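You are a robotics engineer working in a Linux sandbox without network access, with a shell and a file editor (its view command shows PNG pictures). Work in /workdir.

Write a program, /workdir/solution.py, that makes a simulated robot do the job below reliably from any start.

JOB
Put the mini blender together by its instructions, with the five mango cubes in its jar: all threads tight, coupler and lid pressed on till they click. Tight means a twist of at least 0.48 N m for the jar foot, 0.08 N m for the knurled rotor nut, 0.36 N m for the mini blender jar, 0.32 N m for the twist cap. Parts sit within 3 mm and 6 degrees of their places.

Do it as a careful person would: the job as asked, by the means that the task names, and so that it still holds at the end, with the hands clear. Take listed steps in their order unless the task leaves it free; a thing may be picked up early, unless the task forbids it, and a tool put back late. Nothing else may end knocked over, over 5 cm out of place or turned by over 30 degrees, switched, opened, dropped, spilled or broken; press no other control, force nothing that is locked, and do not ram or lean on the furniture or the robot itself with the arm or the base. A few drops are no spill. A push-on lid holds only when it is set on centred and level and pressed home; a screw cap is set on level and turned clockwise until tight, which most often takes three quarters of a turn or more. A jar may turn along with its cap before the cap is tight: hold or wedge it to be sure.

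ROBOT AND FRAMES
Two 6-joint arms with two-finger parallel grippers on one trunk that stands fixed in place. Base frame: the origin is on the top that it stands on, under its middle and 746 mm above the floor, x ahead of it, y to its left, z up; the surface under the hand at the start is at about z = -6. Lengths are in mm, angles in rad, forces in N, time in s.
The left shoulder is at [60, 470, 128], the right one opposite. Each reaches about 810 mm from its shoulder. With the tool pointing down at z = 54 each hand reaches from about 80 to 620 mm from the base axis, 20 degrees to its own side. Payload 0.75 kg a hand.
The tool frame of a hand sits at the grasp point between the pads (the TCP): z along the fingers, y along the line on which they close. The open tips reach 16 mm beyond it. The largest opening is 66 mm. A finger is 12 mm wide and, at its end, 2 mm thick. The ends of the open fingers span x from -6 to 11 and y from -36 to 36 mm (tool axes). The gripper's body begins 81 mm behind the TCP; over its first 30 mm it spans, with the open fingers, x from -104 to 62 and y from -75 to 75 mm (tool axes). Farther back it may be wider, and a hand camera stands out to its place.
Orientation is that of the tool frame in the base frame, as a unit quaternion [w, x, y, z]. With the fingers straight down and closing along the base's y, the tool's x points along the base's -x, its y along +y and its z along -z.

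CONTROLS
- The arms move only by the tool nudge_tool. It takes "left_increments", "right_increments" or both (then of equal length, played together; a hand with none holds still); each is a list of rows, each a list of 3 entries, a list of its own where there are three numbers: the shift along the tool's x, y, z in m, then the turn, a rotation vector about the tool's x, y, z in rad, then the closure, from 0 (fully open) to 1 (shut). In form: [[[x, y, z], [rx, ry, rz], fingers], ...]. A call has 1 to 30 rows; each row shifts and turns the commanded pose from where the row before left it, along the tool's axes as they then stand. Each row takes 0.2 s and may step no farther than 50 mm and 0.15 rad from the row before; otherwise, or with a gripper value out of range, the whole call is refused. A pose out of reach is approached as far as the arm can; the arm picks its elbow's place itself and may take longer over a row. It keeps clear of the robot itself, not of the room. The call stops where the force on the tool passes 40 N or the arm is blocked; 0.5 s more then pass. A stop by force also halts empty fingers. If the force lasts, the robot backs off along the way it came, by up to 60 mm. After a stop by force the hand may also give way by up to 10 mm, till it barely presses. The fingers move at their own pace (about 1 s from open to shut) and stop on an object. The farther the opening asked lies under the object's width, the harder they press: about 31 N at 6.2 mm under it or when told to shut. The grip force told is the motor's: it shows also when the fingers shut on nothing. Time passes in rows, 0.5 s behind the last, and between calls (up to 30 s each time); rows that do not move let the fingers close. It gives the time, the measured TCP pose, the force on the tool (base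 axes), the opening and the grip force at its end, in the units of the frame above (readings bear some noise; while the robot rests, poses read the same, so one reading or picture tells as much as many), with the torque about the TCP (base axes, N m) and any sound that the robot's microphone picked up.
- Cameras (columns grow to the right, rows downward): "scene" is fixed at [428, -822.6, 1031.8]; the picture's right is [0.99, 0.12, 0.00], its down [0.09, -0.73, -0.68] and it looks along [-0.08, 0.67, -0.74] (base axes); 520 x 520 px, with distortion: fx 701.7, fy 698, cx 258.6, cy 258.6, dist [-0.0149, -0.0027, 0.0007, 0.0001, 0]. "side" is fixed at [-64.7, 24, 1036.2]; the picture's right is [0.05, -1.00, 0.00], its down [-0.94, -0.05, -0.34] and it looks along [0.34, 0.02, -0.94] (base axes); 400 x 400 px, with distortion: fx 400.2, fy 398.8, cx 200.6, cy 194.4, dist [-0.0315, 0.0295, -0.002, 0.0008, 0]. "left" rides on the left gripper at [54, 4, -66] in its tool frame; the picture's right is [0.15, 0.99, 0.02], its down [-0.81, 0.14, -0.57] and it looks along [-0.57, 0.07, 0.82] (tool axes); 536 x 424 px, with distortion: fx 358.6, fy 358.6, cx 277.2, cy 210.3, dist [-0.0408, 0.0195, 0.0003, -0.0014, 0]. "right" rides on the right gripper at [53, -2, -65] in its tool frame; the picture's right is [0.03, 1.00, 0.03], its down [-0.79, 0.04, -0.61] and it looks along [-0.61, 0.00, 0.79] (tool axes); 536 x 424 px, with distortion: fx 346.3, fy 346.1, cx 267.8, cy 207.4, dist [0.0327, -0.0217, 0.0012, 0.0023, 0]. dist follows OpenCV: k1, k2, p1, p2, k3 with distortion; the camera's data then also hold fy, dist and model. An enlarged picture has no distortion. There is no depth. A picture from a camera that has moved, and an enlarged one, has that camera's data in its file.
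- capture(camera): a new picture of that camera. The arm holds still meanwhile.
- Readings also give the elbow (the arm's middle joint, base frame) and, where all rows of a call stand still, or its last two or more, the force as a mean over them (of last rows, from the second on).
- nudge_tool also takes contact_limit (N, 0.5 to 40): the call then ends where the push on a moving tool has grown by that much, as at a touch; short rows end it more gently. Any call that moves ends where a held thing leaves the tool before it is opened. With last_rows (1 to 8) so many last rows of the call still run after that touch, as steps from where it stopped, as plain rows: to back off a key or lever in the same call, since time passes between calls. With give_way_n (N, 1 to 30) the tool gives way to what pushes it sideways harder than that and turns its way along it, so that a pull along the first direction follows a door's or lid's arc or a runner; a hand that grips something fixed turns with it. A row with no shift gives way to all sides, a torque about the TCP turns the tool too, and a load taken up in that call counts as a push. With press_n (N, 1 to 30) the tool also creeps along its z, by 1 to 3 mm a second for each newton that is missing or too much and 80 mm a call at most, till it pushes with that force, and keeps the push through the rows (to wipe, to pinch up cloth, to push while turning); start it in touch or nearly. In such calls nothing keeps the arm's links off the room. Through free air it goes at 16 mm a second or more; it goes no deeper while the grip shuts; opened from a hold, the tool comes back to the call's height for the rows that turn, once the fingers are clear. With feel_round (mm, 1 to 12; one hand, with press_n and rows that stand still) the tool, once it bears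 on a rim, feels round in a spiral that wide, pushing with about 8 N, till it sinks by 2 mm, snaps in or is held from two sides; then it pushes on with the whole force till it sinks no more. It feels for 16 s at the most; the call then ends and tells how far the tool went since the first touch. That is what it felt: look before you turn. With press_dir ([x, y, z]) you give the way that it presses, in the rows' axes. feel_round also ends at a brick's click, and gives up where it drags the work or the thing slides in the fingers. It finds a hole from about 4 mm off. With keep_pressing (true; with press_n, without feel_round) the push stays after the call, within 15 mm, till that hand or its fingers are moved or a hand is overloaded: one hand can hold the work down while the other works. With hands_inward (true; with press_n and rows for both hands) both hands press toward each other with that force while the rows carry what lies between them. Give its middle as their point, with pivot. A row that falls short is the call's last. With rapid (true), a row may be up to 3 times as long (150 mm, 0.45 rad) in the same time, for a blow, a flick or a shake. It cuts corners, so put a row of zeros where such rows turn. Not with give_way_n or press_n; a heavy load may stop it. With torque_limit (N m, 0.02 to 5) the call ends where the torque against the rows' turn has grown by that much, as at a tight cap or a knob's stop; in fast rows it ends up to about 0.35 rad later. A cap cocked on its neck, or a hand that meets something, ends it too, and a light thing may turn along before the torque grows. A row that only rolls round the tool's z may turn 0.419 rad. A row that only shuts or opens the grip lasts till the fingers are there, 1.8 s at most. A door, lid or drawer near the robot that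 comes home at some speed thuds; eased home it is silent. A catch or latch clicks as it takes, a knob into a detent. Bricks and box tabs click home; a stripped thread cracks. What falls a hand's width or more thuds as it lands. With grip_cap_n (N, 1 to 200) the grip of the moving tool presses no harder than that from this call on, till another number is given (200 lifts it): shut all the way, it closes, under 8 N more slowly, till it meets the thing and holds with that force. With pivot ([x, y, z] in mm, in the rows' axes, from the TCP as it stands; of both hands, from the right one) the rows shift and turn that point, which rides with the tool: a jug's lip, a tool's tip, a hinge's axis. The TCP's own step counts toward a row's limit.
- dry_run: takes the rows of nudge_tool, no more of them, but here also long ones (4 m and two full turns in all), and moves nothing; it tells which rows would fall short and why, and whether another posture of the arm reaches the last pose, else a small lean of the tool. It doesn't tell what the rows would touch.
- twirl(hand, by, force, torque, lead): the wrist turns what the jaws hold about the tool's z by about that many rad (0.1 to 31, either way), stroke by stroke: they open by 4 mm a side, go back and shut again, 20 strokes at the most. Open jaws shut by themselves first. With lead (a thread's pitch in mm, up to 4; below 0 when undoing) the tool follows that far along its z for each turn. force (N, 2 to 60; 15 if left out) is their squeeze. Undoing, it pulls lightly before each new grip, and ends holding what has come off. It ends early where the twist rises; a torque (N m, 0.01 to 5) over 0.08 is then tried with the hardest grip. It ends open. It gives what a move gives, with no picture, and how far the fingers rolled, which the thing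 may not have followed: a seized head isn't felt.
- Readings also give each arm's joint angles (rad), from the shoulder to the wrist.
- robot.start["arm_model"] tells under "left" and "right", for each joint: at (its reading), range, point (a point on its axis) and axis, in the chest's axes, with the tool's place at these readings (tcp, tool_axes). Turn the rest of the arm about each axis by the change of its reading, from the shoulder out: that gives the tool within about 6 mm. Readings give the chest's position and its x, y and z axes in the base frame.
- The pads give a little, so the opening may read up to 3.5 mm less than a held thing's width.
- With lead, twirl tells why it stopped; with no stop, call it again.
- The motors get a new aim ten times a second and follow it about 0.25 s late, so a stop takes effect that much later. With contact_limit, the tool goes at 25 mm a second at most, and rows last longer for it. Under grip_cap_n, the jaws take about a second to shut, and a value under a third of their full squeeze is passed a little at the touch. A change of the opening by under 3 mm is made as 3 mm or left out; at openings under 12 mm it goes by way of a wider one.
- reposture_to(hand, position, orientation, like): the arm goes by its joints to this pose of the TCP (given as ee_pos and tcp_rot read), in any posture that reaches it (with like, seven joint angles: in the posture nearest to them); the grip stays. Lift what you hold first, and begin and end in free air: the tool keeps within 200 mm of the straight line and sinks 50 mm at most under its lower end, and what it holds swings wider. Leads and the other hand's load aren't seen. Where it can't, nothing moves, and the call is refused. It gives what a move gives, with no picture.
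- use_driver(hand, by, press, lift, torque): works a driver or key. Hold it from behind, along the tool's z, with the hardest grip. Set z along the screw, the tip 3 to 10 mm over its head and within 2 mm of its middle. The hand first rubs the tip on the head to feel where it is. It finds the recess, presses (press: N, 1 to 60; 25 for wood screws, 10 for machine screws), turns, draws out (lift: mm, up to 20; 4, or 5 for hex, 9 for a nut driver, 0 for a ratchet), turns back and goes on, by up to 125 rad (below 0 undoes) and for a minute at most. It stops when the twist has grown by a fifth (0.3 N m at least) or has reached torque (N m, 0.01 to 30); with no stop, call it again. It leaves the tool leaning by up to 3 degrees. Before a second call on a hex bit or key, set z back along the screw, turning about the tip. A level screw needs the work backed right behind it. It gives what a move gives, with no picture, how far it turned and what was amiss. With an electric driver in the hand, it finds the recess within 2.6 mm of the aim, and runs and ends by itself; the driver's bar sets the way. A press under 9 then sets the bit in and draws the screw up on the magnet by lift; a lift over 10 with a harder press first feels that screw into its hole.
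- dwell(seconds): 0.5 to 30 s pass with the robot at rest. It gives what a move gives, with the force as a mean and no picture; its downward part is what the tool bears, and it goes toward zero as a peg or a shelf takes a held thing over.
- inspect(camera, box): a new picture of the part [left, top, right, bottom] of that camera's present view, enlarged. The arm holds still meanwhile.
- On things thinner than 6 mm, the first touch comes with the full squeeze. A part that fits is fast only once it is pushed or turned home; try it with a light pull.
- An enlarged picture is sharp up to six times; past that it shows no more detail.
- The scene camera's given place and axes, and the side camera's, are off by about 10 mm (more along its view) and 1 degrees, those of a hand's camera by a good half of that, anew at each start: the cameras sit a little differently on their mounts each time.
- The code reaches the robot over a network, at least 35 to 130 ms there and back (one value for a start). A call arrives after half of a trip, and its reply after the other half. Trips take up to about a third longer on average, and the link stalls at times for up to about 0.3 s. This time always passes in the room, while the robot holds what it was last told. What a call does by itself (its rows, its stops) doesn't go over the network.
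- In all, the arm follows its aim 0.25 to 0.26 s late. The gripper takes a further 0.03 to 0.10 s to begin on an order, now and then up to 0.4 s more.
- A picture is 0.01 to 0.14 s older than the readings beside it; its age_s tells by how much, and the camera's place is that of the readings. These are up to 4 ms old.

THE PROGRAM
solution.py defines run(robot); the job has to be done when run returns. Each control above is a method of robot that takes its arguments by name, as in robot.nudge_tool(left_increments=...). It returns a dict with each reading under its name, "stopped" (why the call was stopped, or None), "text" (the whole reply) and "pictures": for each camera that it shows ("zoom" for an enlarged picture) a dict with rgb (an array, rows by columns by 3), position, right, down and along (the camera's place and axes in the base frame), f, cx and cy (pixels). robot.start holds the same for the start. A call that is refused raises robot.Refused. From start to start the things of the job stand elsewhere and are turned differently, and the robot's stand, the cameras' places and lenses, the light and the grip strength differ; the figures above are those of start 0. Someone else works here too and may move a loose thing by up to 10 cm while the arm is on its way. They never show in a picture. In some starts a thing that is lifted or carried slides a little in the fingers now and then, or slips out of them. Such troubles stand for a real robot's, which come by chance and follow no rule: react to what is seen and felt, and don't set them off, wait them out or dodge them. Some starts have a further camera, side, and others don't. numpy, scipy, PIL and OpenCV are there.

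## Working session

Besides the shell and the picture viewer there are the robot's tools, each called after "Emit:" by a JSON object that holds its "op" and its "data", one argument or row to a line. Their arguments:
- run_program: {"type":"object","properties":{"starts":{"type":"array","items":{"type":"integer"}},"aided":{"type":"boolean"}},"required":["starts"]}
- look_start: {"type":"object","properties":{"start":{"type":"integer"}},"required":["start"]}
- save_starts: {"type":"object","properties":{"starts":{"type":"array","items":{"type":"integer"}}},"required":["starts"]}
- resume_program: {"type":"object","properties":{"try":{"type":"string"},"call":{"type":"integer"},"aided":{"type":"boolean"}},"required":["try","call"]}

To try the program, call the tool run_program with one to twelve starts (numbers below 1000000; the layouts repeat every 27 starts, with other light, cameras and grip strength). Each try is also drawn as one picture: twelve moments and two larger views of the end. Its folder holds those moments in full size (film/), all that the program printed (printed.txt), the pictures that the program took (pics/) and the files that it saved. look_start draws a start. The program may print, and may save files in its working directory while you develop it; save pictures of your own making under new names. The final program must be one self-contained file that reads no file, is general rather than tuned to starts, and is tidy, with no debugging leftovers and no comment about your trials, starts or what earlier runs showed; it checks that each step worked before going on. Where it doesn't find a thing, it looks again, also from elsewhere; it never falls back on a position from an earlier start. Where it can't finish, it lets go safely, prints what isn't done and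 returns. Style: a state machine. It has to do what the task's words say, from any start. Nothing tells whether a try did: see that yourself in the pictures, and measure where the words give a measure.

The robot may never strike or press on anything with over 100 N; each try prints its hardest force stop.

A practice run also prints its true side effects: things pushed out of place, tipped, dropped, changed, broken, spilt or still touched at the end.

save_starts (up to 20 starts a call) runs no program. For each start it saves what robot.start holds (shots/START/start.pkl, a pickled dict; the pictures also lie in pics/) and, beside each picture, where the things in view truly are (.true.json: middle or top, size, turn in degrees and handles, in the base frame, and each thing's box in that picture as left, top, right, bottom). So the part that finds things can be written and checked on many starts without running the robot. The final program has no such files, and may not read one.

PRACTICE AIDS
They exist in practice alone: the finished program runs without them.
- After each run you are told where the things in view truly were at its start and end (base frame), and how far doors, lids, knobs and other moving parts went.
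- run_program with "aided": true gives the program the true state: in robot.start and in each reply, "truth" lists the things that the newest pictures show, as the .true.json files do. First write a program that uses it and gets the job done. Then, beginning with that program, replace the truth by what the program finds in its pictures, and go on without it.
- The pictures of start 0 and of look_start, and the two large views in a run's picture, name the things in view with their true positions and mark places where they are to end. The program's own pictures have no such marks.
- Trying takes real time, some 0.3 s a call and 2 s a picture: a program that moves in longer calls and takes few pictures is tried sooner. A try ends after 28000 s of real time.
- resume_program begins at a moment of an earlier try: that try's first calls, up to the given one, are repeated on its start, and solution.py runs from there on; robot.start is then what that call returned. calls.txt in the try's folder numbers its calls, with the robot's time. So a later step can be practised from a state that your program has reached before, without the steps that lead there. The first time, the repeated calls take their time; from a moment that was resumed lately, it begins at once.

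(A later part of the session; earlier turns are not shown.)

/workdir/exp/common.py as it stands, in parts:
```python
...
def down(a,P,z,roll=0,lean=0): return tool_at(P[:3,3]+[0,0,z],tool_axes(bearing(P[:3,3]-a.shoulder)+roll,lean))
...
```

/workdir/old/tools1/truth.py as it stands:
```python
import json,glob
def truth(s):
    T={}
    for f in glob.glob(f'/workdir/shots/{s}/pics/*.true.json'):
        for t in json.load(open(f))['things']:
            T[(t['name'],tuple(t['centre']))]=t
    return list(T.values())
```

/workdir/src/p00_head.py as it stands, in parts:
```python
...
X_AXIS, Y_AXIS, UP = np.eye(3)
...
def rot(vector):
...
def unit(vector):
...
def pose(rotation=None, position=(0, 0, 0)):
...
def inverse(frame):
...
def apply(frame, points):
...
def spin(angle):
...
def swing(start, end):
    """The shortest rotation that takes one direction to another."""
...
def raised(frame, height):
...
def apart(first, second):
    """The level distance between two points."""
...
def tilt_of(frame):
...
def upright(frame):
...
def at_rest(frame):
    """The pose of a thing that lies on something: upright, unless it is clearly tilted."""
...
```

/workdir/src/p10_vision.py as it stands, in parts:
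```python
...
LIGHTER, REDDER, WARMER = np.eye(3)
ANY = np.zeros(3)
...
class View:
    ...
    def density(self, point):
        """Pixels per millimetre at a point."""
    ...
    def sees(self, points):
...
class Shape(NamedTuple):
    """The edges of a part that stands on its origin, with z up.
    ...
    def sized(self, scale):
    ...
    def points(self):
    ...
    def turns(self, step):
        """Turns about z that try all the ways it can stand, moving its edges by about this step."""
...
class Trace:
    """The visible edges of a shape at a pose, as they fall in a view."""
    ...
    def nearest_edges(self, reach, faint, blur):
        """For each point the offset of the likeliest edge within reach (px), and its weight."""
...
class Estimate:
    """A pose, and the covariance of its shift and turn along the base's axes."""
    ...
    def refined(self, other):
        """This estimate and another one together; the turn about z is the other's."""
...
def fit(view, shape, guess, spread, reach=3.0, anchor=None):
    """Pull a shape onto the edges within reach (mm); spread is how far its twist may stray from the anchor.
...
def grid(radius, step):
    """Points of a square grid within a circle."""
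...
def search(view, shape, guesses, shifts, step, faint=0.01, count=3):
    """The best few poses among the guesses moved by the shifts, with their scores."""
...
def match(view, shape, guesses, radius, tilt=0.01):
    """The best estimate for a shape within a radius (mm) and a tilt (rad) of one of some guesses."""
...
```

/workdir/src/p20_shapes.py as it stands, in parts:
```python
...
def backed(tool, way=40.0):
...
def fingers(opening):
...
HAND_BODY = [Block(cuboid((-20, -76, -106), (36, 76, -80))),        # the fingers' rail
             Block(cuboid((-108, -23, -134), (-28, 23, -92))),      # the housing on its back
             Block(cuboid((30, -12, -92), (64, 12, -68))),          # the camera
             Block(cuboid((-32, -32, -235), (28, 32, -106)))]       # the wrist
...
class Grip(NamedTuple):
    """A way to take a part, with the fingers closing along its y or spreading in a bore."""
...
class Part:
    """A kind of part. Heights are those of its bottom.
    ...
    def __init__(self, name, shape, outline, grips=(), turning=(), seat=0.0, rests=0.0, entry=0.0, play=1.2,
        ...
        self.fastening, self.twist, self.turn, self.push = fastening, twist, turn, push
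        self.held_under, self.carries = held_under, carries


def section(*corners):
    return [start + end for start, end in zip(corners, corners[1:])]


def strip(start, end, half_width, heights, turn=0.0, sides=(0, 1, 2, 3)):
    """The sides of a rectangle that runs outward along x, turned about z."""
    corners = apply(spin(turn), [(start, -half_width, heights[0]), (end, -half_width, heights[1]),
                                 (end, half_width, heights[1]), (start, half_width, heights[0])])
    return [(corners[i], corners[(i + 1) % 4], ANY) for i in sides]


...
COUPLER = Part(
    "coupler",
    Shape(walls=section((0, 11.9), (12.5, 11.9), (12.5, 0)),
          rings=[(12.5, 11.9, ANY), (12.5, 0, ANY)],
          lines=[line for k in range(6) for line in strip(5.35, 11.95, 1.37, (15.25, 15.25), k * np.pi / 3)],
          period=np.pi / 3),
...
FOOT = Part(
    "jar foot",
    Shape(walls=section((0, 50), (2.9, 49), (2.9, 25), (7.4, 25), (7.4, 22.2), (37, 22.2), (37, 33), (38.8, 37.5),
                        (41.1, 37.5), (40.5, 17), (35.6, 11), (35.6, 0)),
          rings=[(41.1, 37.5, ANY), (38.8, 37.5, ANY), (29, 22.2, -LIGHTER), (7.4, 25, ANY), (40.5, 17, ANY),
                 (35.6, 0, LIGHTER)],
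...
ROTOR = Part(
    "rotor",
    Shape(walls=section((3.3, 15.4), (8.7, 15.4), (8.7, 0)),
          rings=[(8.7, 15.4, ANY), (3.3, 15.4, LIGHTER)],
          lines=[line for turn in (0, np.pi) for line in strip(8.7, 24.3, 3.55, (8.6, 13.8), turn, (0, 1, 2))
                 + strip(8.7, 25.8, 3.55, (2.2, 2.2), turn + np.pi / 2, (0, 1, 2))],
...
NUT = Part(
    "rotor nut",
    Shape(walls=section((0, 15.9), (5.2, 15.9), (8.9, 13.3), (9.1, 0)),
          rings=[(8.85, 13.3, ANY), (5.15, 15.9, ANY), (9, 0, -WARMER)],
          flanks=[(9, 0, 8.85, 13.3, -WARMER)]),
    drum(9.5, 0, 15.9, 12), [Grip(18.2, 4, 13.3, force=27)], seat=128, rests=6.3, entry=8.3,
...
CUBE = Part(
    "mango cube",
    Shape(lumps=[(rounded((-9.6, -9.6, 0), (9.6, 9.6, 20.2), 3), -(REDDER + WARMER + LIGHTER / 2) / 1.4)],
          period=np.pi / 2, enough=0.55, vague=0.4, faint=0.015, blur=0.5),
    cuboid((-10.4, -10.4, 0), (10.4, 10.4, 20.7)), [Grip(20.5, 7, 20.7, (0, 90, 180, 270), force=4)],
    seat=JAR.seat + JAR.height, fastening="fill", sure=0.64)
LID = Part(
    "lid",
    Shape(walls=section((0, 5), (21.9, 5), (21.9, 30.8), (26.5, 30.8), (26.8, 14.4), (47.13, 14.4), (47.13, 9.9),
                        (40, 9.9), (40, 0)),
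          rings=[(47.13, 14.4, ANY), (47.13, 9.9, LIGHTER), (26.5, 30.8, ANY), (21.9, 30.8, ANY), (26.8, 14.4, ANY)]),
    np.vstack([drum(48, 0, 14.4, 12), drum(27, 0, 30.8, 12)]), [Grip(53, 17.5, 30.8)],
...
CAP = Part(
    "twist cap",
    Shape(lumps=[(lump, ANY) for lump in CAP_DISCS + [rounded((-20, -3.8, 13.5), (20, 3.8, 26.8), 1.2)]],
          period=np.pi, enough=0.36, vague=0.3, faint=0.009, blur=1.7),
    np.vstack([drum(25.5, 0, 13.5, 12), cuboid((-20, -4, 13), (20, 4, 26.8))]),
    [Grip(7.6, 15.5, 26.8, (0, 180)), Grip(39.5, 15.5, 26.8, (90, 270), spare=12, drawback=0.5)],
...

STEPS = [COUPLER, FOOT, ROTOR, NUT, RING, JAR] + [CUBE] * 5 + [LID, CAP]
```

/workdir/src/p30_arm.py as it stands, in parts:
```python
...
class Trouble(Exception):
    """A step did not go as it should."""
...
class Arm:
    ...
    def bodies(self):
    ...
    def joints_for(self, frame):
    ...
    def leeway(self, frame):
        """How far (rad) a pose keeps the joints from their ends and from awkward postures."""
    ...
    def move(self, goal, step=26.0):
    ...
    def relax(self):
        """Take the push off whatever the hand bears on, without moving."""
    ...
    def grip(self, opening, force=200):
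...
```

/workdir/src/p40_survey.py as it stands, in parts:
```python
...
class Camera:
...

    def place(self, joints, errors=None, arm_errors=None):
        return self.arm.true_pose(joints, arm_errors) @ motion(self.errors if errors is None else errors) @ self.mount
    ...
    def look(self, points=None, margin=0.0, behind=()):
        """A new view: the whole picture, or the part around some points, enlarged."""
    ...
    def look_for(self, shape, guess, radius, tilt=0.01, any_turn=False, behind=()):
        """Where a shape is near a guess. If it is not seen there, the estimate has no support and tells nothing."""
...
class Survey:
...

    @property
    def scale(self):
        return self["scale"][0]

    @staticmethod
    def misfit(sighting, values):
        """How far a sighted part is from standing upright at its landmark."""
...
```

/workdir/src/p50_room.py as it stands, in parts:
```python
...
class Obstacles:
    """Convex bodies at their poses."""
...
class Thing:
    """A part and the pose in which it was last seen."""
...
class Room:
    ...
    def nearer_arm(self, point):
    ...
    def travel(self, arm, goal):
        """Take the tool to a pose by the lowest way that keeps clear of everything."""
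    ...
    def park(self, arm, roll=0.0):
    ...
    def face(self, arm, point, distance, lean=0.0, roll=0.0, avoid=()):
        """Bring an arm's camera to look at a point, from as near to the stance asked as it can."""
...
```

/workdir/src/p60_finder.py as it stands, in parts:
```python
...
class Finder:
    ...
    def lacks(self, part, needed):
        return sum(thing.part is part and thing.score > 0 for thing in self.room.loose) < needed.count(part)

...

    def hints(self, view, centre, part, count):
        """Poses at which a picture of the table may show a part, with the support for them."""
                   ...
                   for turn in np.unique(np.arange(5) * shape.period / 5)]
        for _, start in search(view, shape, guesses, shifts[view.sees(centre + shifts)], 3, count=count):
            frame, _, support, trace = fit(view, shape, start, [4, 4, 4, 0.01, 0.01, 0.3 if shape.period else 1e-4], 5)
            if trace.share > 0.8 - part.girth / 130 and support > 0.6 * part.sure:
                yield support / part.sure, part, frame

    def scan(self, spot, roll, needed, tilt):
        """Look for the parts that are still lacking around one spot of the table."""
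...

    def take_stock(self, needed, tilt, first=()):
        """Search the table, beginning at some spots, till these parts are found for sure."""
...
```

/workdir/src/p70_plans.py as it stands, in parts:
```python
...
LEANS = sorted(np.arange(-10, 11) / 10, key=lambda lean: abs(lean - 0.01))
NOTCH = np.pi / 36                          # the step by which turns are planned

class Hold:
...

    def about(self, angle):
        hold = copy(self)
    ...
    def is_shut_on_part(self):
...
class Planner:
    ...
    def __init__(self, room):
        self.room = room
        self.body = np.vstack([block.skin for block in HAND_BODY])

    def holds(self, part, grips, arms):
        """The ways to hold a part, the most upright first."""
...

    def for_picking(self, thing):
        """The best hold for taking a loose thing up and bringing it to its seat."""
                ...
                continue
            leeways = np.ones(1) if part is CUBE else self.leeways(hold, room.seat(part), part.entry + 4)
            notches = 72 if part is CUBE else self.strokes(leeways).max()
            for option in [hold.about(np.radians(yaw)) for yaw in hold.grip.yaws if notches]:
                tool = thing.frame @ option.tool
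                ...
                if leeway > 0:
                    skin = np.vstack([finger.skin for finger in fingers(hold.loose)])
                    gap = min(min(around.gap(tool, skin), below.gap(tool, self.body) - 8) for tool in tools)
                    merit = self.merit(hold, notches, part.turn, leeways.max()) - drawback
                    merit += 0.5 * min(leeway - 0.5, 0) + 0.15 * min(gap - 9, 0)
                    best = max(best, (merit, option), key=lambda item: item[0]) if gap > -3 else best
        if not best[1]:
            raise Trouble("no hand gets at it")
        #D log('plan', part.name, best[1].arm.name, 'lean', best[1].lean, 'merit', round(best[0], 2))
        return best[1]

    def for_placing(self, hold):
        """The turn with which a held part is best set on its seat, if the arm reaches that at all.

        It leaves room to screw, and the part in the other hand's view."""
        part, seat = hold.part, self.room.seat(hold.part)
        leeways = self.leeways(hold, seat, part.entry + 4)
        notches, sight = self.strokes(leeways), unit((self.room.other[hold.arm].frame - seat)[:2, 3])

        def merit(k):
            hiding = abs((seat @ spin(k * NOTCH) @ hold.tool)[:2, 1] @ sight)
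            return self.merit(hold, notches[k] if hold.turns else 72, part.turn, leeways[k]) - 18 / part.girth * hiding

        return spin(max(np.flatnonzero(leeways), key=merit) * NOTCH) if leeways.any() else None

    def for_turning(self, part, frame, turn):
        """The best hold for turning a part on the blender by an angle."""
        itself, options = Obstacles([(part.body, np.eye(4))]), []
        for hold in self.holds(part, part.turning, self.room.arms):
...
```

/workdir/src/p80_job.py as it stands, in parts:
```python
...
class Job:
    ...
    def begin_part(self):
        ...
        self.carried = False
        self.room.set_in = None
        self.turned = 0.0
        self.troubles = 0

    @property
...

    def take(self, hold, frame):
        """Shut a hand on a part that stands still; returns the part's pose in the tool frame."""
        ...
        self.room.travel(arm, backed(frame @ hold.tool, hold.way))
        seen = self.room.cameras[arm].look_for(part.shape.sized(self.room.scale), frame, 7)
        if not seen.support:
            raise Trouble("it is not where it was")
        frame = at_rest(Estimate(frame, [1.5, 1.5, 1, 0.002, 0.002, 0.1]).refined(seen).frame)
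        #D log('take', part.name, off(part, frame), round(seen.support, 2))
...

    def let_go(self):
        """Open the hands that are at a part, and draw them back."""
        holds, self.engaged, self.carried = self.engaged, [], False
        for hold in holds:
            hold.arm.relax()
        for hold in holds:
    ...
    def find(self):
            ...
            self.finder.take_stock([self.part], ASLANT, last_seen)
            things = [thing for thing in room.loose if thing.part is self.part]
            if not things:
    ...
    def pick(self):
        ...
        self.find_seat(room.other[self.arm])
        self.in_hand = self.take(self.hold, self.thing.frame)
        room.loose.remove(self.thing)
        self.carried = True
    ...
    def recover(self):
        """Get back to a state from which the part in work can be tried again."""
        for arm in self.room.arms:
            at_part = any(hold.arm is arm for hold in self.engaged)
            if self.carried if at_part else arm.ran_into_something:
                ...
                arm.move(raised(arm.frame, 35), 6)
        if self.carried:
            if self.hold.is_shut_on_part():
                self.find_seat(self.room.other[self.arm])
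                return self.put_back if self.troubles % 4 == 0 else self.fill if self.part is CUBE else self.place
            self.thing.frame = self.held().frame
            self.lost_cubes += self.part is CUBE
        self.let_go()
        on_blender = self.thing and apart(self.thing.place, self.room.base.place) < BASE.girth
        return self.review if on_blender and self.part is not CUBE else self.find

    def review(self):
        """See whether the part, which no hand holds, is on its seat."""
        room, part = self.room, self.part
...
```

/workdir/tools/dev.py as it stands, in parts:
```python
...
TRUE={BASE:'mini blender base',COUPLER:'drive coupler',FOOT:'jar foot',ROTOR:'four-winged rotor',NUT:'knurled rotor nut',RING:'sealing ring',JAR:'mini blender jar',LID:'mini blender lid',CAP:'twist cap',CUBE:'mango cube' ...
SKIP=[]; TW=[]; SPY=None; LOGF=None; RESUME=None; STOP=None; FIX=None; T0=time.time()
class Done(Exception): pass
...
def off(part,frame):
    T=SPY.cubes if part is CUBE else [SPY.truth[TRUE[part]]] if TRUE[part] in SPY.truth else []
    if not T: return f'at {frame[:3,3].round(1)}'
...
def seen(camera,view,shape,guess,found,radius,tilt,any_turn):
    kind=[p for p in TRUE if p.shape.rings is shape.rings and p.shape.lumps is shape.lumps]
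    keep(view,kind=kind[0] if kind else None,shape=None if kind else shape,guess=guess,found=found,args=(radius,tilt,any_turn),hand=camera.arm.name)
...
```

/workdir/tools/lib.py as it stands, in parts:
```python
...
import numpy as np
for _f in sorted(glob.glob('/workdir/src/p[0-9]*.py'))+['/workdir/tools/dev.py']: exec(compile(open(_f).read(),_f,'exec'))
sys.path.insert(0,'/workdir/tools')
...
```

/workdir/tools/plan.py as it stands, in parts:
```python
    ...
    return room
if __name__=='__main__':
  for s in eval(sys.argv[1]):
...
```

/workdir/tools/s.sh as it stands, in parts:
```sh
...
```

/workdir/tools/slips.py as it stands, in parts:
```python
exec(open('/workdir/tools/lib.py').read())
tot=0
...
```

```bash
cd /workdir; n=$(grep -n DROP runs/060_start3/dev.txt | head -1 | sed -E 's/.*\[([0-9]+)\] DROP.*/\1/'); tools/s.sh 060_start3 $n $((n+45)) 170 | grep -v "travel\|face"; echo; n=$(grep "DROP jar from" runs/060_start5/dev.txt | head -1 | sed -E 's/\[([0-9]+)\] DROP.*/\1/'); tools/s.sh 060_start5 $n $((n+45)) 250
```

```text
[104] DROP coupler from [-6 88 138] TRUE [10 131 -85.4] yaw -17 tilt 0 base yaw -145 tilt 0 [307, -11]
[104] !! coupler, place: dropped on purpose: left the tool
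[104] == coupler:recover sim 249s
[109] == coupler:find sim 258s
[112] hint coupler 0.83 0.97 at [316.9 121.3 3] off [-0.1 1.3 4.2]
[116] located coupler at [316.6 121.2 -0.1] off [-0.4 1.2 1.2]
[116] == coupler:pick sim 272s
[116] plan coupler left lean -0.1 merit 0.25
[118] seat at [307.9 -9.3 0.5] off [0.9 1.7 1.5] 0.94
[120] take coupler at [316.2 121.5 -0.3] off [-0.8 1.5 0.9] 0.9
[133] !! coupler, pick: stopped in row 3 (left hand): the force on the tool passed its limit at 40 N
[133] == coupler:recover sim 296s
[136] == coupler:find sim 301s
[141] located coupler at [316.8 121.3 -0.5] off [-0.2 1.3 0.8]
[141] == coupler:pick sim 315s
[141] plan coupler left lean 0.1 merit 0.25
[143] seat at [308.6 -10.5 0.5] off [1.6 0.5 1.5] 0.96
[146] take coupler at [316.8 121 -0.3] off [-0.2 1 1] 0.8

[485] >> nudge_tool {'heard': 'thud, thud'}
[485] DROP jar from [-10 -17 191] TRUE [-1526.6 293.4 -889.1] yaw -173 tilt 89 base yaw -35 tilt 0 [354, 67]
[485] !! jar, place: dropped on purpose: left the tool
[485] == jar:recover sim 1039s
[490] == jar:review sim 1048s
[490] travel right [310 -400.1 298] level 0 spare 73 gap 103 31
[492] face left [351.09 67.78 122.75] 280 [0.8 0] [-0 0 -0.6 0]
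[492] travel left [344.85 246.65 176.79] level 0 spare 65 gap 95 4
[494] seat at [351.2 67 -2.9] off [-2.8 0 3.4] 0.84
[494] face right [351.16 67.02 216.75] 240.0 [0.05 -1] [0.4 0 0 0]
[494] travel right [258.21 9.25 312.51] level 0 spare 48 gap 78 16
[496] face right [348.94 65.47 222.87] 240.0 [0.05 1] [0.4 0 0 0]
[496] travel right [364.37 -37.61 324.28] level 0 spare 40 gap 70 25
[498] located jar at [348 64.6 119.1] off [1520.6 -295.8 898.9]
[498] == jar:regrip sim 1073s
[499] unseen right jar 0.35
[501] unseen left jar 0.3
[502] measure jar rel [-2.9 -2.5 6.2] tilt [0 -0] | moved [-0 0 -0] own -- [-0.1 0.5 -0.9](0.65) other -- [0.4 -0 0.5](0.85) TRUE [-1526.6 293.4 -889.1] yaw -173 tilt 89 base yaw -35 tilt 0 [354, 67]
[502] !! jar, regrip: it is not seen on its seat
[502] == jar:recover sim 1073s
[502] == jar:review sim 1073s
[502] travel right [310 -400.1 298] level 0 spare 56 gap 86 14
[503] face left [350.84 67.01 122.96] 350 [0.3 0] [0.2 -0.4 -0.3 0]
[503] travel left [326.95 276.03 270.52] level 0 spare 68 gap 98 6
[505] seat at [351.4 68.2 -2.7] off [-2.6 1.2 3.6] 0.72
[505] face right [351.37 68.19 216.96] 240.0 [0.05 -1] [0.4 0 0 0]
[505] travel right [258.45 10.36 312.72] level 0 spare 48 gap 78 16
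[507] face right [351.7 63.45 221.27] 240.0 [0.05 1] [0.4 0 0 0]
[507] travel right [366.56 -39.71 322.68] level 0 spare 40 gap 70 25
[509] unseen right jar 0.35
[509] face right [351.7 63.45 221.27] 240.0 [0.05 0] [0.3 0 0 0]
[509] travel right [306.23 -35.8 317.34] level 0 spare 50 gap 80 13
[511] locate: disagrees [-5.22 1.32 4.88] 0.36
[511] face right [351.7 63.45 221.27] 240.0 [0.05 -1] [0.4 0 0 0]
[511] travel right [258.54 6.01 317.03] level 0 spare 47 gap 77 13
[513] face right [348.73 58.97 226.76] 240.0 [0.05 1] [0.4 0 0 0]
[513] travel right [363.67 -44.18 328.18] level 0 spare 28 gap 58 25
[515] locate: disagrees [-3.3 6.87 2.3] 0.4
[515] face right [348.73 58.97 226.76] 240.0 [0.05 0] [0.3 0 0 0]
[515] travel right [303.34 -40.31 322.84] level 0 spare 36 gap 66 13
[517] locate: disagrees [3.18 0.61 6.67] 0.37
[517] == jar:find sim 1191s
[517] face left [348.73 58.97 27.59] 330 [0 0] [-0 0 0 0]
[517] travel left [284.48 147.11 237.96] level 0 spare 24 gap 54 15
[519] face left [348.73 58.97 27.59] 330 [0.22 1.5] [0.1 0 0 0]
[519] travel left [217.83 55.83 225.09] level 0 spare 2 gap 32 20
[521] face left [348.73 58.97 27.59] 330 [0.39 -2.6] [-0 0 0 0]
[521] travel left [399.24 87.7 257.32] level 0 spare 6 gap 36 52
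[526] unseen left jar 0.28
[526] hint jar 0.32 0.0 at [111.7 24 2.5] off [1284.3 -336.3 782.3]
[526] face right [330 -270 27.59] 330 [0 0] [-0.1 0 0 0]
[526] travel right [264.08 -329.46 245.54] level 0 spare 24 gap 54 12
[528] face left [330 270 27.59] 330 [0 0] [-0.1 0 0 0]
[528] travel left [258.54 320.54 247.8] level 0 spare 87 gap 117 31
```

```bash
cd /workdir && cat > /tmp/t2.py <<'E'
exec(open('/workdir/tools/lib.py').read())
ims=[]
def show(run,kind,n0,k=2,n1=99999):
    V=[o for o in views(run) if n0<o.n<n1 and o.kind is kind and TRUE[kind] in o.truth and apart(o.guess[:3,3],o.truth[TRUE[kind]]['centre'])<20]
    for o in V[:k]:
        t=o.truth[TRUE[kind]]
        im=cv2.resize(overlay(o.view,[],1),(400,316)); cv2.putText(im,f"{run}:{o.n} {kind.name} {o.found.support:.2f} tilt {t['tilt']}",(2,12),0,.42,(255,255,0)); ims.append(im)
def dropn(run,name): return int(re.search(r'\[(\d+)\] DROP '+name+' from',open(rundir(run)+'/dev.txt').read())[1])
show('060_start3',COUPLER,110,4)
show('060_start2',COUPLER,dropn('060_start2','coupler'),1)
show('060_start4',ROTOR,dropn('060_start4','rotor'),3)
show('060_start4',NUT,dropn('060_start4','rotor nut'),2)
show('060_start2',NUT,dropn('060_start2','rotor nut'),2)
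show('060_start6',FOOT,dropn('060_start6','jar foot'),2)
show('060_start12',FOOT,dropn('060_start12','jar foot'),2)
sheet(ims,4)
E
python3 /tmp/t2.py; grep -h DROP runs/060*/dev.txt | cut -c1-130
```

```text
[93] DROP coupler from [ -2.   7. 141.] TRUE [-7.  18.   0.7] yaw -157 tilt 90 base yaw 100 tilt 0 [315.0, 88.0]
[327] DROP jar foot from [ 16.  24. 133.] TRUE [ 3.  27.   8.7] yaw -54 tilt 0 base yaw 100 tilt 0 [315.0, 88.0]
[115] DROP coupler from [-68. 255. 143.] TRUE [-68. 254. -84.] yaw -76 tilt 0 base yaw 40 tilt 0 [289.0, -16.0]
[193] DROP jar foot from [ 62.  87. 162.] TRUE [-85.   78.  -96.2] yaw -60 tilt 165 base yaw 40 tilt 0 [289.0, -16.0]
[95] DROP coupler from [-21.  64. 139.] TRUE [-81.  240.  -79.4] yaw -65 tilt 180 base yaw -122 tilt 0 [383.0, 36.0]
[427] DROP jar foot from [ 60. 159. 133.] TRUE [ 57. 161. -81.] yaw -129 tilt 0 base yaw -122 tilt 0 [383.0, 36.0]
[528] DROP rotor from [ 12. 172. 178.] TRUE [  13.   171.  -105.8] yaw -174 tilt 0 base yaw -122 tilt 0 [383.0, 37.0]
[602] DROP rotor nut from [-158. -205.  178.] TRUE [-130.  -224.  -120.7] yaw 169 tilt 180 base yaw -122 tilt 0 [383.0, 37.0]
[104] DROP coupler from [ -6.  88. 138.] TRUE [ 10.  131.  -85.4] yaw -17 tilt 0 base yaw -145 tilt 0 [307.0, -11.0]
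[100] DROP coupler from [-77. 157. 140.] TRUE [-77. 156. -80.] yaw -157 tilt 0 base yaw 142 tilt 0 [367.0, 54.0]
[185] DROP jar foot from [ -8. 105. 160.] TRUE [ -2.  112.  -83.7] yaw 102 tilt 23 base yaw 142 tilt 0 [367.0, 53.0]
[283] DROP rotor from [ 10.  87. 179.] TRUE [ -35.   110.  -110.8] yaw -180 tilt 177 base yaw 142 tilt 0 [366.0, 54.0]
[644] DROP rotor nut from [ -59. -102.  178.] TRUE [ -48.  -150.  -125.9] yaw 96 tilt 180 base yaw 142 tilt 0 [366.0, 54.0]
[125] DROP coupler from [-85. 170. 141.] TRUE [-106.   204.   -82.9] yaw 71 tilt 180 base yaw -34 tilt 0 [353.0, 67.0]
[212] DROP jar foot from [  7.  12. 158.] TRUE [ 0.   0.  -0.4] yaw -124 tilt 0 base yaw -34 tilt 0 [353.0, 67.0]
[289] DROP rotor from [-92. 351. 108.] TRUE [ -94.   350.  -110.7] yaw -74 tilt 0 base yaw -35 tilt 0 [354.0, 67.0]
[359] DROP rotor nut from [  81. -278.  183.] TRUE [  85.  -279.  -118.6] yaw 171 tilt 0 base yaw -35 tilt 0 [354.0, 67.0]
[419] DROP sealing ring from [ 49. 168. 188.] TRUE [  50.   170.  -103.3] yaw 0 tilt 13 base yaw -35 tilt 0 [354.0, 67.0]
[485] DROP jar from [-10. -17. 191.] TRUE [-1526.6   293.4  -889.1] yaw -173 tilt 89 base yaw -35 tilt 0 [354.0, 67.0]
[108] DROP coupler from [-75. 220. 148.] TRUE [-80.  217.  -78.2] yaw -79 tilt 0 base yaw -45 tilt 0 [320.0, 39.0]
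[192] DROP jar foot from [  6. 114. 166.] TRUE [169.  197.  -89.1] yaw 89 tilt 163 base yaw -45 tilt 0 [320.0, 39.0]
[99] DROP coupler from [ -3.   6. 147.] TRUE [ 0.  22.   1.5] yaw 27 tilt 90 base yaw 177 tilt 0 [294.0, -11.0]
[268] DROP jar foot from [ 37. 320. 201.] TRUE [ 38. 320. -84.] yaw 30 tilt 0 base yaw 177 tilt 0 [294.0, -11.0]
```

View /tmp/m.png

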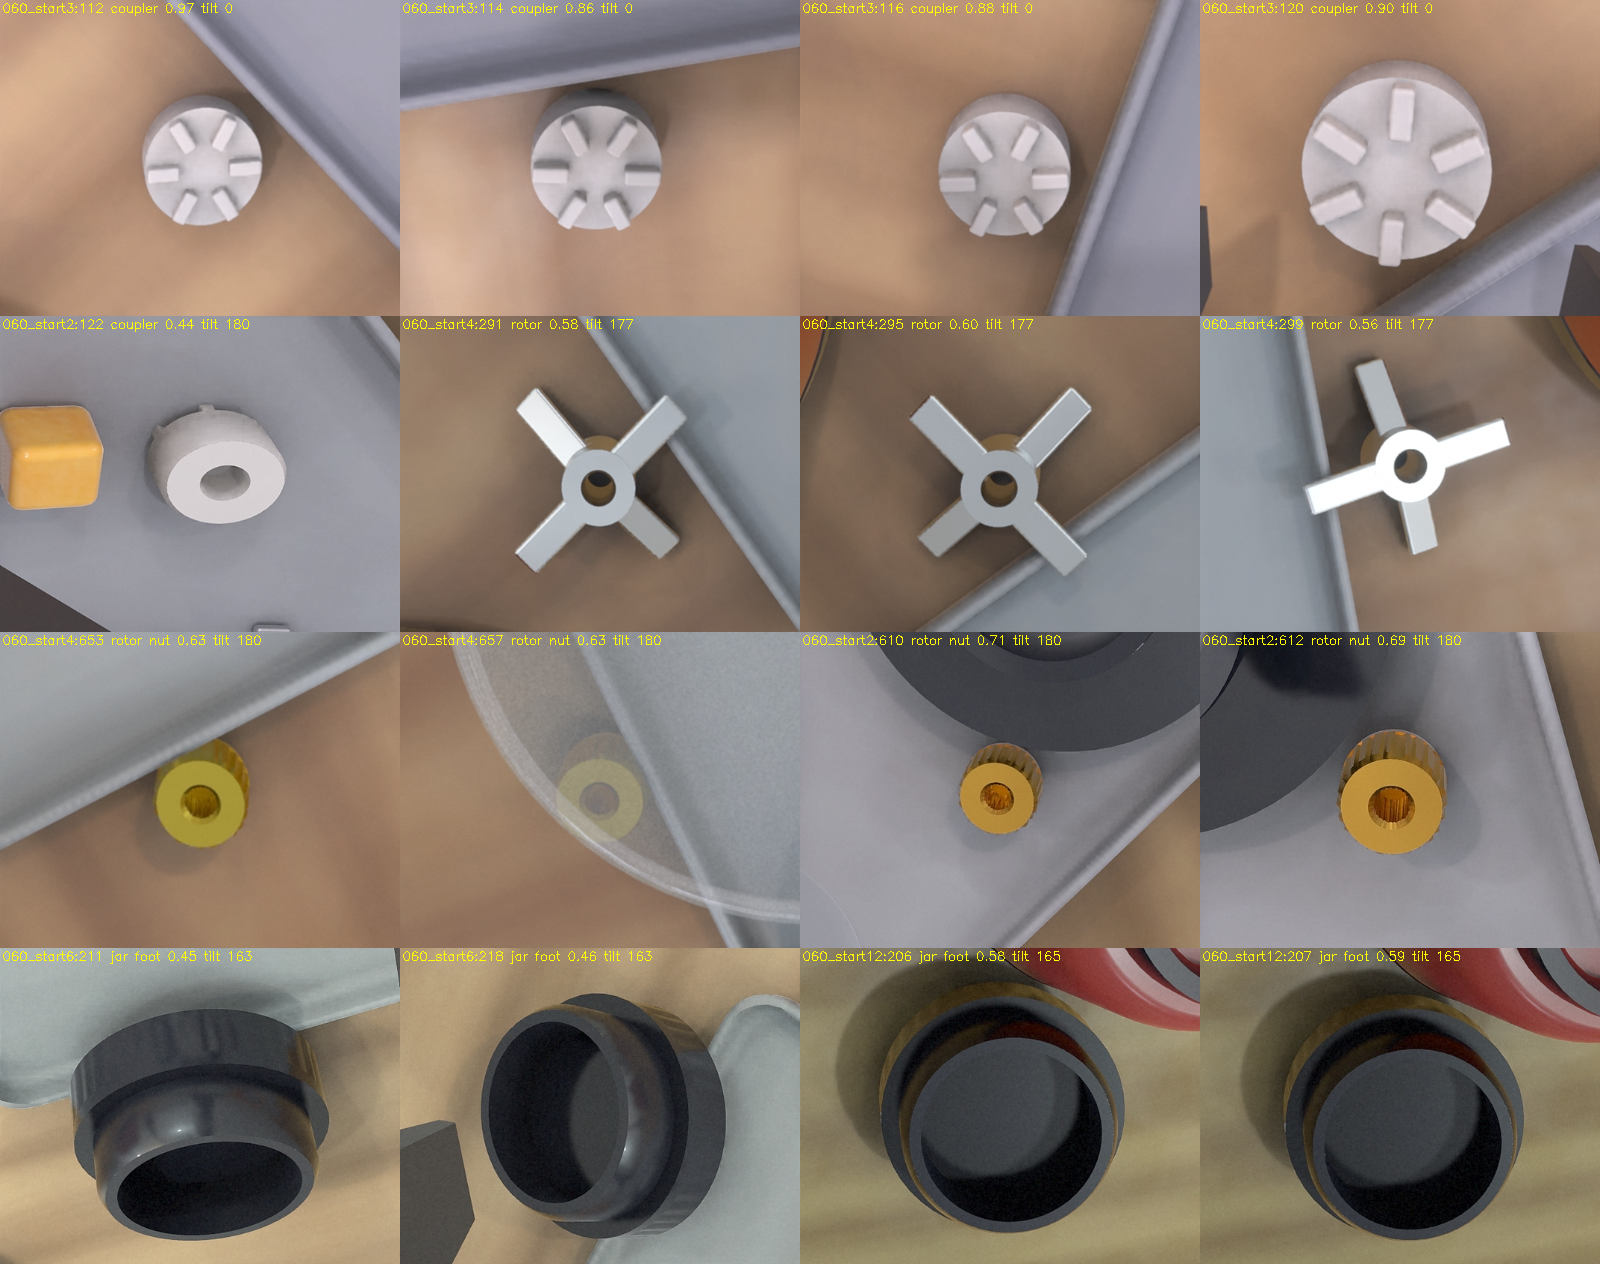

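```bash
cd /workdir && cat > /tmp/t3.py <<'E'
exec(open('/workdir/tools/lib.py').read())
job=loadck('060_start3',116); L,R=job.room.arms
builtins.print(job.link.readings['arm_model']['left']['range'], L.lengths)
for x in (150,200,250,300,350,400):
    row=[]
    for z in (300,350,400,450,500,550):
        t=pose(swing(UP,-Y_AXIS),(x,0,z))
        lw=[min(L.leeway(backed(t@spin(k*np.pi/6),w)) for w in (0,45)) for k in range(12)]
        k=np.argmax(lw)
        row.append(f"{max(lw):5.2f} {L.joints_for(t@spin(k*np.pi/6))[:5].round(1)}")
    builtins.print(x,' | '.join(row))
E
python3 /tmp/t3.py
```

```text
[[-3.05433, 3.05433], [-1.81514, 1.22173], [0.0, 0.0], [0.03491, 3.10669], [-3.05433, 3.05433], [-1.8326, 2.19911], [-3.05433, 3.05433]] [305.94 299.93 199.72]
150 -0.07 [-1.3 -1.5  2.  -1.5  0.5] | -0.07 [-1.3 -1.6  1.9 -1.5  0.4] | -0.07 [-1.3 -1.6  1.7 -1.5  0.3] | -0.03 [-1.3 -1.6  1.6 -1.4  0.3] | -0.00 [-1.3 -1.6  1.4 -1.   0.4] |  0.05 [-1.3 -1.5  1.1 -0.7  0.5]
200 -0.07 [-1.1 -1.5  1.9 -1.5  0.6] | -0.07 [-1.1 -1.5  1.8 -1.5  0.5] | -0.07 [-1.1 -1.6  1.7 -1.5  0.5] | -0.05 [-1.1 -1.6  1.5 -1.5  0.5] |  0.07 [-1.1 -1.5  1.3 -1.2  0.5] |  0.12 [-1.1 -1.5  1.1 -0.9  0.6]
250 -0.07 [-1.  -1.4  1.8 -1.5  0.7] | -0.07 [-1.  -1.4  1.7 -1.5  0.6] | -0.07 [-1.  -1.5  1.6 -1.5  0.6] | -0.07 [-1.  -1.5  1.4 -1.5  0.6] |  0.11 [-1.  -1.4  1.2 -1.3  0.6] |  0.22 [-1.  -1.4  1.  -1.1  0.7]
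300 -0.07 [-0.8 -1.3  1.7 -1.5  0.8] | -0.07 [-0.8 -1.3  1.6 -1.5  0.7] | -0.07 [-0.8 -1.4  1.5 -1.5  0.7] | -0.07 [-0.8 -1.4  1.3 -1.5  0.7] |  0.06 [-0.8 -1.3  1.1 -1.3  0.7] |  0.21 [-0.8 -1.3  0.8 -1.1  0.8]
350 -0.07 [-0.8 -1.2  1.6 -1.5  0.9] | -0.07 [-0.8 -1.2  1.4 -1.5  0.8] | -0.07 [-0.8 -1.2  1.3 -1.5  0.8] | -0.07 [-0.8 -1.2  1.1 -1.5  0.8] |  0.04 [-0.8 -1.2  0.9 -1.3  0.8] |  0.18 [-0.8 -1.1  0.6 -1.1  0.9]
400 -0.07 [-0.7 -1.1  1.4 -1.5  0.9] | -0.07 [-0.7 -1.1  1.3 -1.5  0.9] | -0.07 [-0.7 -1.1  1.1 -1.5  0.9] | -0.07 [-0.7 -1.1  0.9 -1.5  0.9] |  0.05 [-0.7 -1.   0.7 -1.3  0.9] | -0.07 [-0.7 -0.9  0.3 -1.1  1. ]
```

```bash
cd /workdir && python3 - <<'E'
exec(open('/workdir/tools/ed.py').read())
# ---- shapes
sub('p20','''        self.held_under, self.carries = held_under, carries
''','''        self.held_under, self.carries = held_under, carries
        self.kind, self.lies = self, [self]                     # the upright part, and the ways in which it may lie

    def flip(self, scale=1.0):
        """Its pose when it lies upside down."""
        return pose(rot(np.pi * X_AXIS), self.height * scale * UP)

    def may_overturn(self, shape, *grips):
        """Tell how it looks and is gripped when it lies upside down."""
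        overturned = Part(self.name, shape, apply(self.flip(), self.body.skin), grips, sure=0.75)
        overturned.kind = self
        self.lies.append(overturned)
''')
sub('p20','''STEPS = [''','''COUPLER.may_overturn(
    Shape(walls=section((0, 15.3), (12.5, 15.3), (12.5, 3.4)),
          rings=[(12.5, 15.3, ANY), (5.3, 15.3, ANY), (12.5, 3.4, ANY)]),
    Grip(25, 7, 15.3))
FOOT.may_overturn(
    Shape(walls=section((0, 50), (35.6, 50), (35.6, 33), (40.5, 33), (41.1, 12.5)),
          rings=[(35.6, 50, ANY), (32, 50, ANY), (40.5, 33, ANY), (41.1, 12.5, ANY)]),
    *[Grip(4, 38, 50, aside=side * 33.8) for side in (1, -1)])
ROTOR.may_overturn(
    Shape(walls=section((0, 15.4), (8.7, 15.4), (8.7, 0)),
          rings=[(8.7, 15.4, ANY), (4.3, 15.4, LIGHTER)],
          lines=[line for turn in (0, np.pi) for line in strip(8.7, 25, 3.55, (9, 3.8), turn, (0, 1, 2))
                 + strip(8.7, 25.8, 3.55, (15.4, 15.4), turn + np.pi / 2, (0, 1, 2))],
          period=np.pi),
    Grip(17.4, 10.5, 15.4, (90, 270)))
NUT.may_overturn(
    Shape(walls=section((0, 15.9), (9.1, 15.9), (8.9, 2.6)),
          rings=[(8.85, 15.9, ANY), (4.1, 15.9, ANY), (9, 2.6, -WARMER)],
          flanks=[(9, 2.6, 9, 15.9, -WARMER)]),
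    Grip(18.2, 8, 15.9))
LID.may_overturn(
    Shape(walls=section((0, 30.8), (40, 30.8), (40, 20.9), (47.13, 20.9), (47.13, 16.4)),
          rings=[(40, 30.8, ANY), (47.13, 20.9, ANY), (47.13, 16.4, LIGHTER)]),
    *[Grip(3, 22, 30.8, aside=side * 38.5) for side in (1, -1)])
CAP.may_overturn(
    CAP.shape._replace(lumps=[(apply(CAP.flip(), lump), look) for lump, look in CAP.shape.lumps]),
    Grip(39.8, 18.5, 26.8, (0, 90, 180, 270)))

STEPS = [''')
# ---- finder
sub('p60','''sum(thing.part is part and''','''sum(thing.part.kind is part and''')
sub('p60','''    def hints(self, view, centre, part, count):''','''    def hints(self, view, centre, part, tilt):''')
sub('p60','''        for _, start in search(view, shape, guesses, shifts[view.sees(centre + shifts)], 3, count=count):
            frame, _, support, trace = fit(view, shape, start, [4, 4, 4, 0.01, 0.01, 0.3 if shape.period else 1e-4], 5)''','''        count = 7 if part.girth < 11 else 3
        for _, start in search(view, shape, guesses, shifts[view.sees(centre + shifts)], 3, count=count):
            frame, _, support, trace = fit(view, shape, start, [4, 4, 4, tilt, tilt, 0.3 if shape.period else 1e-4], 5)''')
between('p60','''    def scan(self''','''    def take_stock''','''    def examine(self, camera, part, frame, tilt):
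        """Look closer at a hint, and list the part there unless another one is likelier."""
        room = self.room
        found = camera.look_for(part.shape.sized(room.scale), frame, 8, max(tilt, 0.01), any_turn=True)
        frame = at_rest(Estimate(frame, [9, 9, 4, tilt, tilt, 1]).refined(found).frame)
        thing, rivals = Thing(part, frame, found.support - part.sure), self.rivals(part, frame[:3, 3])
        thing.score -= DISTRUST * sum(apart(place, thing.place) < 10 for place in self.tried)
        #D log('hint', part.name, part is not part.kind and 'OVER' or '', round(found.support, 2), off(part, frame))
        if thing.score > max([-0.1] + [rival.score for rival in rivals]):
            room.loose = [other for other in room.loose if other not in rivals] + [thing]

    def scan(self, spot, roll, needed, tilt):
        """Look for the parts that are still lacking around one spot of the table."""
        room, centre = self.room, np.r_[spot, self.room.table]
        camera = room.face(room.nearer_arm(centre), centre + 30 * UP, 330, 0.15 * abs(roll), roll)
        view = camera.look()
        lies = {part: part.lies if tilt == ASLANT else [part] for part in needed if self.lacks(part, needed)}
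        hints = [hint for part in lies for lie in lies[part] for hint in self.hints(view, centre, lie, max(tilt, 0.01))]
        #D scanned(view, centre, hints)
        for _, part, frame in sorted(hints, key=lambda hint: -hint[0]):
            if self.lacks(part, needed) and not any(rival.score > 0 for rival in self.rivals(part, frame[:3, 3])):
                for lie in lies[part]:
                    self.examine(camera, lie, frame, tilt)

''')
sub('p60','''yield support / part.sure, part, frame''','''yield support / part.sure, part.kind, frame''')
# ---- plans
sub('p70','''NOTCH = np.pi / 36 ''','''MEETING = (270, 0, 550)                     # where both hands reach, pointing at each other
NOTCH = np.pi / 36 ''')
sub('p70','''        self.body = np.vstack([block.skin for block in HAND_BODY])
''','''        self.body = np.vstack([block.skin for block in HAND_BODY])
        self.tried = []                     # the tool's poses with which loose things were to be taken
''')
sub('p70','''            leeways = np.ones(1) if part is CUBE else self.leeways(hold, room.seat(part), part.entry + 4)
            notches = 72 if part is CUBE else self.strokes(leeways).max()
''','''            leeways = self.leeways(hold, room.seat(part), part.entry + 4) if part.entry else np.ones(1)
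            notches = self.strokes(leeways).max() if part.entry else 72
''')
sub('p70','''                    skin = np.vstack([finger.skin for finger in fingers(hold.loose)])
                    gap = min(min(around.gap(tool, skin), below''','''                    gap = min(min(around.gap(tool, hold.skin), below''')
sub('p70','''                    merit += 0.5 * min(leeway - 0.5, 0) + 0.15 * min(gap - 9, 0)
''','''                    merit += 0.5 * min(leeway - 0.5, 0) + 0.15 * min(gap - 9, 0) - 3 * self.likeness(tool)
''')
sub('p70','''        #D log('plan', part.name, best[1].arm.name, 'lean', best[1].lean, 'merit', round(best[0], 2))
        return best[1]
''','''        #D log('plan', part.name, best[1].arm.name, 'lean', best[1].lean, 'merit', round(best[0], 2))
        self.tried.append(thing.frame @ best[1].tool)
        return best[1]

    def for_handing_over(self, part, giver, in_hand):
        """The tool's pose with which a hand holds a part out, top first, and the other hand's hold on it."""
        taker, seat = self.room.other[giver], self.room.seat(part)
        holding = Obstacles([(block, inverse(in_hand)) for block, _ in giver.bodies()])
        across = pose(swing(UP, unit(taker.shoulder - giver.shoulder)), MEETING)
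        frames = [across @ pose(rot(slant)) @ spin(k * np.pi / 6) for slant in grid(0.4, 0.2) for k in range(12)]
        for hold in self.holds(part, part.grips, [taker]):
            hold = max((hold.about(np.radians(yaw)) for yaw in hold.grip.yaws),
                       key=lambda option: holding.gap(option.tool, option.skin))
            leeways = [min(giver.leeway(frame @ inverse(in_hand)), taker.leeway(frame @ hold.tool),
                           taker.leeway(backed(frame @ hold.tool, hold.way))) for frame in frames]
            if max(leeways) > 0 and self.leeways(hold, seat, part.entry + 4).max() > 0.2:
                #D log('plan hand over', hold.lean, round(max(leeways), 2), holding.gap(hold.tool, hold.skin))
                return frames[np.argmax(leeways)] @ inverse(in_hand), hold
        raise Trouble("the other hand does not get at it")
''')
sub('p70','''    def for_picking(self''','''    def likeness(self, tool):
        """How much (up to 1) the fingers would stand as in an earlier try, where a tray's rim may have been."""
        return max([(tool[:3, 1] @ other[:3, 1]) ** 2 * np.exp(-apart(tool[:3, 3], other[:3, 3]) / 30)
                    for other in self.tried], default=0)

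    def for_picking(self''')
sub('p70','''    def about(self, angle):''','''    @property
    def skin(self):
        return np.vstack([finger.skin for finger in fingers(self.loose)])

    def about(self, angle):''')
# ---- job
sub('p80','''        self.room.set_in = None
        self.turned = 0.0
''','''        self.room.set_in = None
        self.planner.tried.clear()
        self.turned = 0.0
''')
sub('p80','''    @property
    def fastening(self):''','''    @property
    def delivery(self):
        return self.fill if self.part is CUBE else self.place if self.hold.part is self.part else self.hand_over

    @property
    def fastening(self):''')
sub('p80','''    def take(self, hold, frame):''','''    def take(self, hold, frame, doubt=(1.5, 1.5, 1, LEVEL, LEVEL, 0.1)):''')
sub('p80','''frame, 7)
        if not seen.support:''','''frame, 4 + 2 * doubt[0], max(doubt[3], 0.01))
        if not seen.support:''')
sub('p80','''Estimate(frame, [1.5, 1.5, 1, 0.002, 0.002, 0.1])''','''Estimate(frame, doubt)''')
between('p80','''    def let_go(self):''','''        for hold in holds:
            hold.arm.relax()''','''    def carry(self, hold, in_hand):
        self.hold, self.in_hand, self.carried = hold, in_hand, True
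        self.arm.load = apply(in_hand, hold.part.body.skin * self.room.scale)

    def let_go(self, but=None):
        """Open the hands that are at a part, but for one that carries it on, and draw them back."""
        holds = [hold for hold in self.engaged if hold is not but]
        self.engaged, self.carried = [but] if but else [], bool(but)
''')
sub('p80','''if thing.part is self.part]''','''if thing.part.kind is self.part]''')
between('p80','''        self.in_hand = self.take(self.hold, self.thing.frame)
        room.loose.remove''','''    def place(self''','''        self.carry(self.hold, self.take(self.hold, self.thing.frame))
        room.loose.remove(self.thing)
        self.arm.move(raised(self.arm.frame, 30), 8)
        return self.delivery

    def hand_over(self):
        """Hold a part that lay upside down out to the other hand, which takes it by its top."""
        room, giver, in_hand = self.room, self.arm, self.in_hand @ self.part.flip(self.room.scale)
        tool, hold = self.planner.for_handing_over(self.part, giver, in_hand)
        room.park(hold.arm)
        room.travel(giver, tool)
        self.carry(hold, self.take(hold, giver.frame @ in_hand, (6, 6, 6, 0.06, 0.06, 0.06)))
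        self.thing = Thing(self.part, upright(self.thing.frame))
        self.let_go(but=hold)
        room.park(giver)
        self.find_seat(giver)
        return self.place

''')
between('p80','''        for arm in self.room.arms:
            at_part =''','''            self.thing.frame = self.held().frame
''','''        if self.carried:
            self.let_go(but=self.hold)
        for arm in self.room.arms:
            at_part = any(hold.arm is arm for hold in self.engaged)
            if self.carried if at_part else arm.ran_into_something:
                arm.relax()
                arm.move(raised(arm.frame, 35), 6)
        if self.carried:
            if self.hold.is_shut_on_part():
                self.find_seat(self.room.other[self.arm])
                return self.put_back if self.troubles % 4 == 0 else self.delivery
''')
E
sed -i 's/T=SPY.cubes if part is CUBE else \[SPY.truth\[TRUE\[part\]\]\] if TRUE\[part\] in SPY.truth/T=SPY.cubes if part is CUBE else [SPY.truth[TRUE[part.kind]]] if TRUE[part.kind] in SPY.truth/' tools/dev.py
python3 - <<'E'
s=open('/workdir/tools/dev.py').read()
s=s.replace("SKIP=[]; TW=[]","for _k,_v in list(globals().items()):\n    if isinstance(_v,Part) and len(_v.lies)>1: globals()[_k+'_OVER']=_v.lies[1]\n_v=None\nSKIP=[]; TW=[]")
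s=s.replace("kind=[p for p in TRUE if p.shape.rings is shape.rings","kind=[p for q in TRUE for p in q.lies if p.shape.rings is shape.rings")
open('/workdir/tools/dev.py','w').write(s)
E
cat tools/ed.py; grep -n "def scan\|def take_stock\|def place\|def let_go" src/*.py
```

```text
def sub(f,a,b):
    f=f if '/' in f else __import__('glob').glob(f'/workdir/src/{f}*.py')[0]
    s=open(f).read(); assert s.count(a)==1,(f,a,s.count(a)); open(f,'w').write(s.replace(a,b))
def between(f,a,b,new):
    """replace from the start of a up to (not including) b"""
    f=f if '/' in f else __import__('glob').glob(f'/workdir/src/{f}*.py')[0]
    s=open(f).read(); assert s.count(a)==1,(f,a,s.count(a)); i=s.index(a); j=s.index(b,i+1) if b else len(s); open(f,'w').write(s[:i]+new+s[j:])
src/p10_vision.py:257:    def place(self):
src/p40_survey.py:14:    def place(self, joints, errors=None, arm_errors=None):
src/p50_room.py:34:    def place(self):
src/p60_finder.py:135:    def scan(self, spot, roll, needed, tilt):
src/p60_finder.py:148:    def take_stock(self, needed, tilt, first=()):
src/p80_job.py:92:    def let_go(self, but=None):
src/p80_job.py:223:    def take_stock(self):
src/p80_job.py:275:    def place(self):
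```

```bash
cd /workdir && cat > tools/over.py <<'E'
exec(open('/workdir/tools/lib.py').read())
def cases(pat,kind,k=4):
    out=[]
    for run in runs(pat):
        V=[o for o in views(run) if o.kind in kind.lies and TRUE[kind] in o.truth and o.truth[TRUE[kind]]['tilt']>120 and o.state in('find','pick') and apart(o.guess[:3,3],o.truth[TRUE[kind]]['centre'])<10+kind.girth/2]
        out+=V[::max(1,len(V)//k)][:k]
    return out
def report(v,sh,f):
    t=Trace(v,sh,f.frame); d=v.density(t.points.mean(0)); o,w=t.nearest_edges(1.5*d,sh.faint,1)
    return ' '.join(f"{np.median(o[t.number==n])/d:5.2f}" if (t.number==n).sum()>2 else '  -- ' for n in range(t.number.max()+1))
if __name__=='__main__':
    ims=[]
    for name in sys.argv[2:]:
        kind=globals()[name]
        for o in cases(sys.argv[1],kind,3):
            v=o.view; R=[]
            for lie in kind.lies:
                sh=lie.shape.sized(o.scale)
                R.append(match(v,sh,[upright(o.guess)@pose(rot(w))@t for w in grid(.3,.21) for t in sh.turns(3)],8+6*(kind.girth>20),.3))
            builtins.print(o.run,o.n,name,[round(r.support,2).item() for r in R],R[1].place.round(0),round(np.degrees(tilt_of(R[1].frame))),report(v,sh,R[1]))
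            ims.append(overlay(v,[(sh,R[1].frame)],2,300,f"{o.run}:{o.n} {R[1].support:.2f}"))
    sheet(ims,6)
E
python3 tools/over.py '060*' COUPLER ROTOR NUT FOOT
```

```text
060_start2 122 COUPLER [0.46, 0.76] [299. 279.  -3.] 5 -0.18 -0.06  0.05
060_start2 216 COUPLER [0.54, 0.88] [303. 272. -10.] 5 -0.02 -0.03  0.05
060_start2 294 COUPLER [0.49, 0.79] [303. 274.  -8.] 5 -0.06 -0.03  0.01
060_start5 133 COUPLER [0.51, 0.81] [249. 270. -14.] 5  0.01 -0.03  0.03
060_start5 144 COUPLER [0.53, 0.91] [249. 263. -24.] 12  0.00 -0.03  0.00
060_start5 161 COUPLER [0.48, 0.79] [250. 271. -12.] 6 -0.04 -0.02  0.03
060_start4 291 ROTOR [0.69, 0.92] [330. 163.  -4.] 4  0.15 -0.11 -0.02 -0.04 -0.00  0.10  0.29  0.20  0.03 -0.34  0.04  0.06 -0.18  0.02
060_start4 387 ROTOR [0.57, 0.92] [329. 162.  -6.] 4  0.17 -0.09 -0.01 -0.04  0.08 -0.26 -0.02 -0.20  0.14 -0.07  0.08  0.01 -0.02 -0.51
060_start4 488 ROTOR [0.66, 0.9] [329. 163.  -4.] 3  0.08 -0.13 -0.04 -0.06  0.02  0.39  0.07  0.01  0.03 -0.13  0.06  0.12 -0.16  0.17
060_start2 610 NUT [0.71, 0.92] [ 253. -186.   -3.] 1  0.00 -0.02 -0.01 -0.02 -0.06
060_start2 830 NUT [0.64, 0.87] [ 248. -185.   -0.] 0  0.00 -0.03 -0.07  0.61  0.31
060_start2 1040 NUT [0.74, 0.94] [ 254. -191.   -3.] 3 -0.01 -0.02  0.04  0.18 -0.03
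060_start4 653 NUT [0.63, 0.83] [315. -94.  -7.] 4  0.03 -0.06 -0.11  0.17 -0.68
060_start4 897 NUT [0.72, 0.97] [316. -98.  -2.] 1 -0.02 -0.06 -0.10  0.37  0.32
060_start4 1210 NUT [0.72, 0.84] [312. -97.  -7.] 1 -0.02 -0.01  0.02  0.66  0.61
060_start12 206 FOOT [0.58, 0.63] [200.  57.   1.] 16 -0.03  0.02  0.01 -0.07
060_start12 263 FOOT [0.57, 0.65] [192.  52. -11.] 19 -0.07 -0.02  0.18 -0.22
060_start12 278 FOOT [0.54, 0.69] [198.  61.  -3.] 10  0.04 -0.08  0.03
060_start6 211 FOOT [0.52, 0.59] [489. 232.  -8.] 15 -0.20 -0.00  0.27 -0.09
060_start6 219 FOOT [0.47, 0.47] [483. 233.   7.] 12 -0.45  0.05 -0.01 -0.04
060_start6 255 FOOT [0.66, 0.73] [487. 229.  -4.] 17  0.03 -0.14  0.01
```

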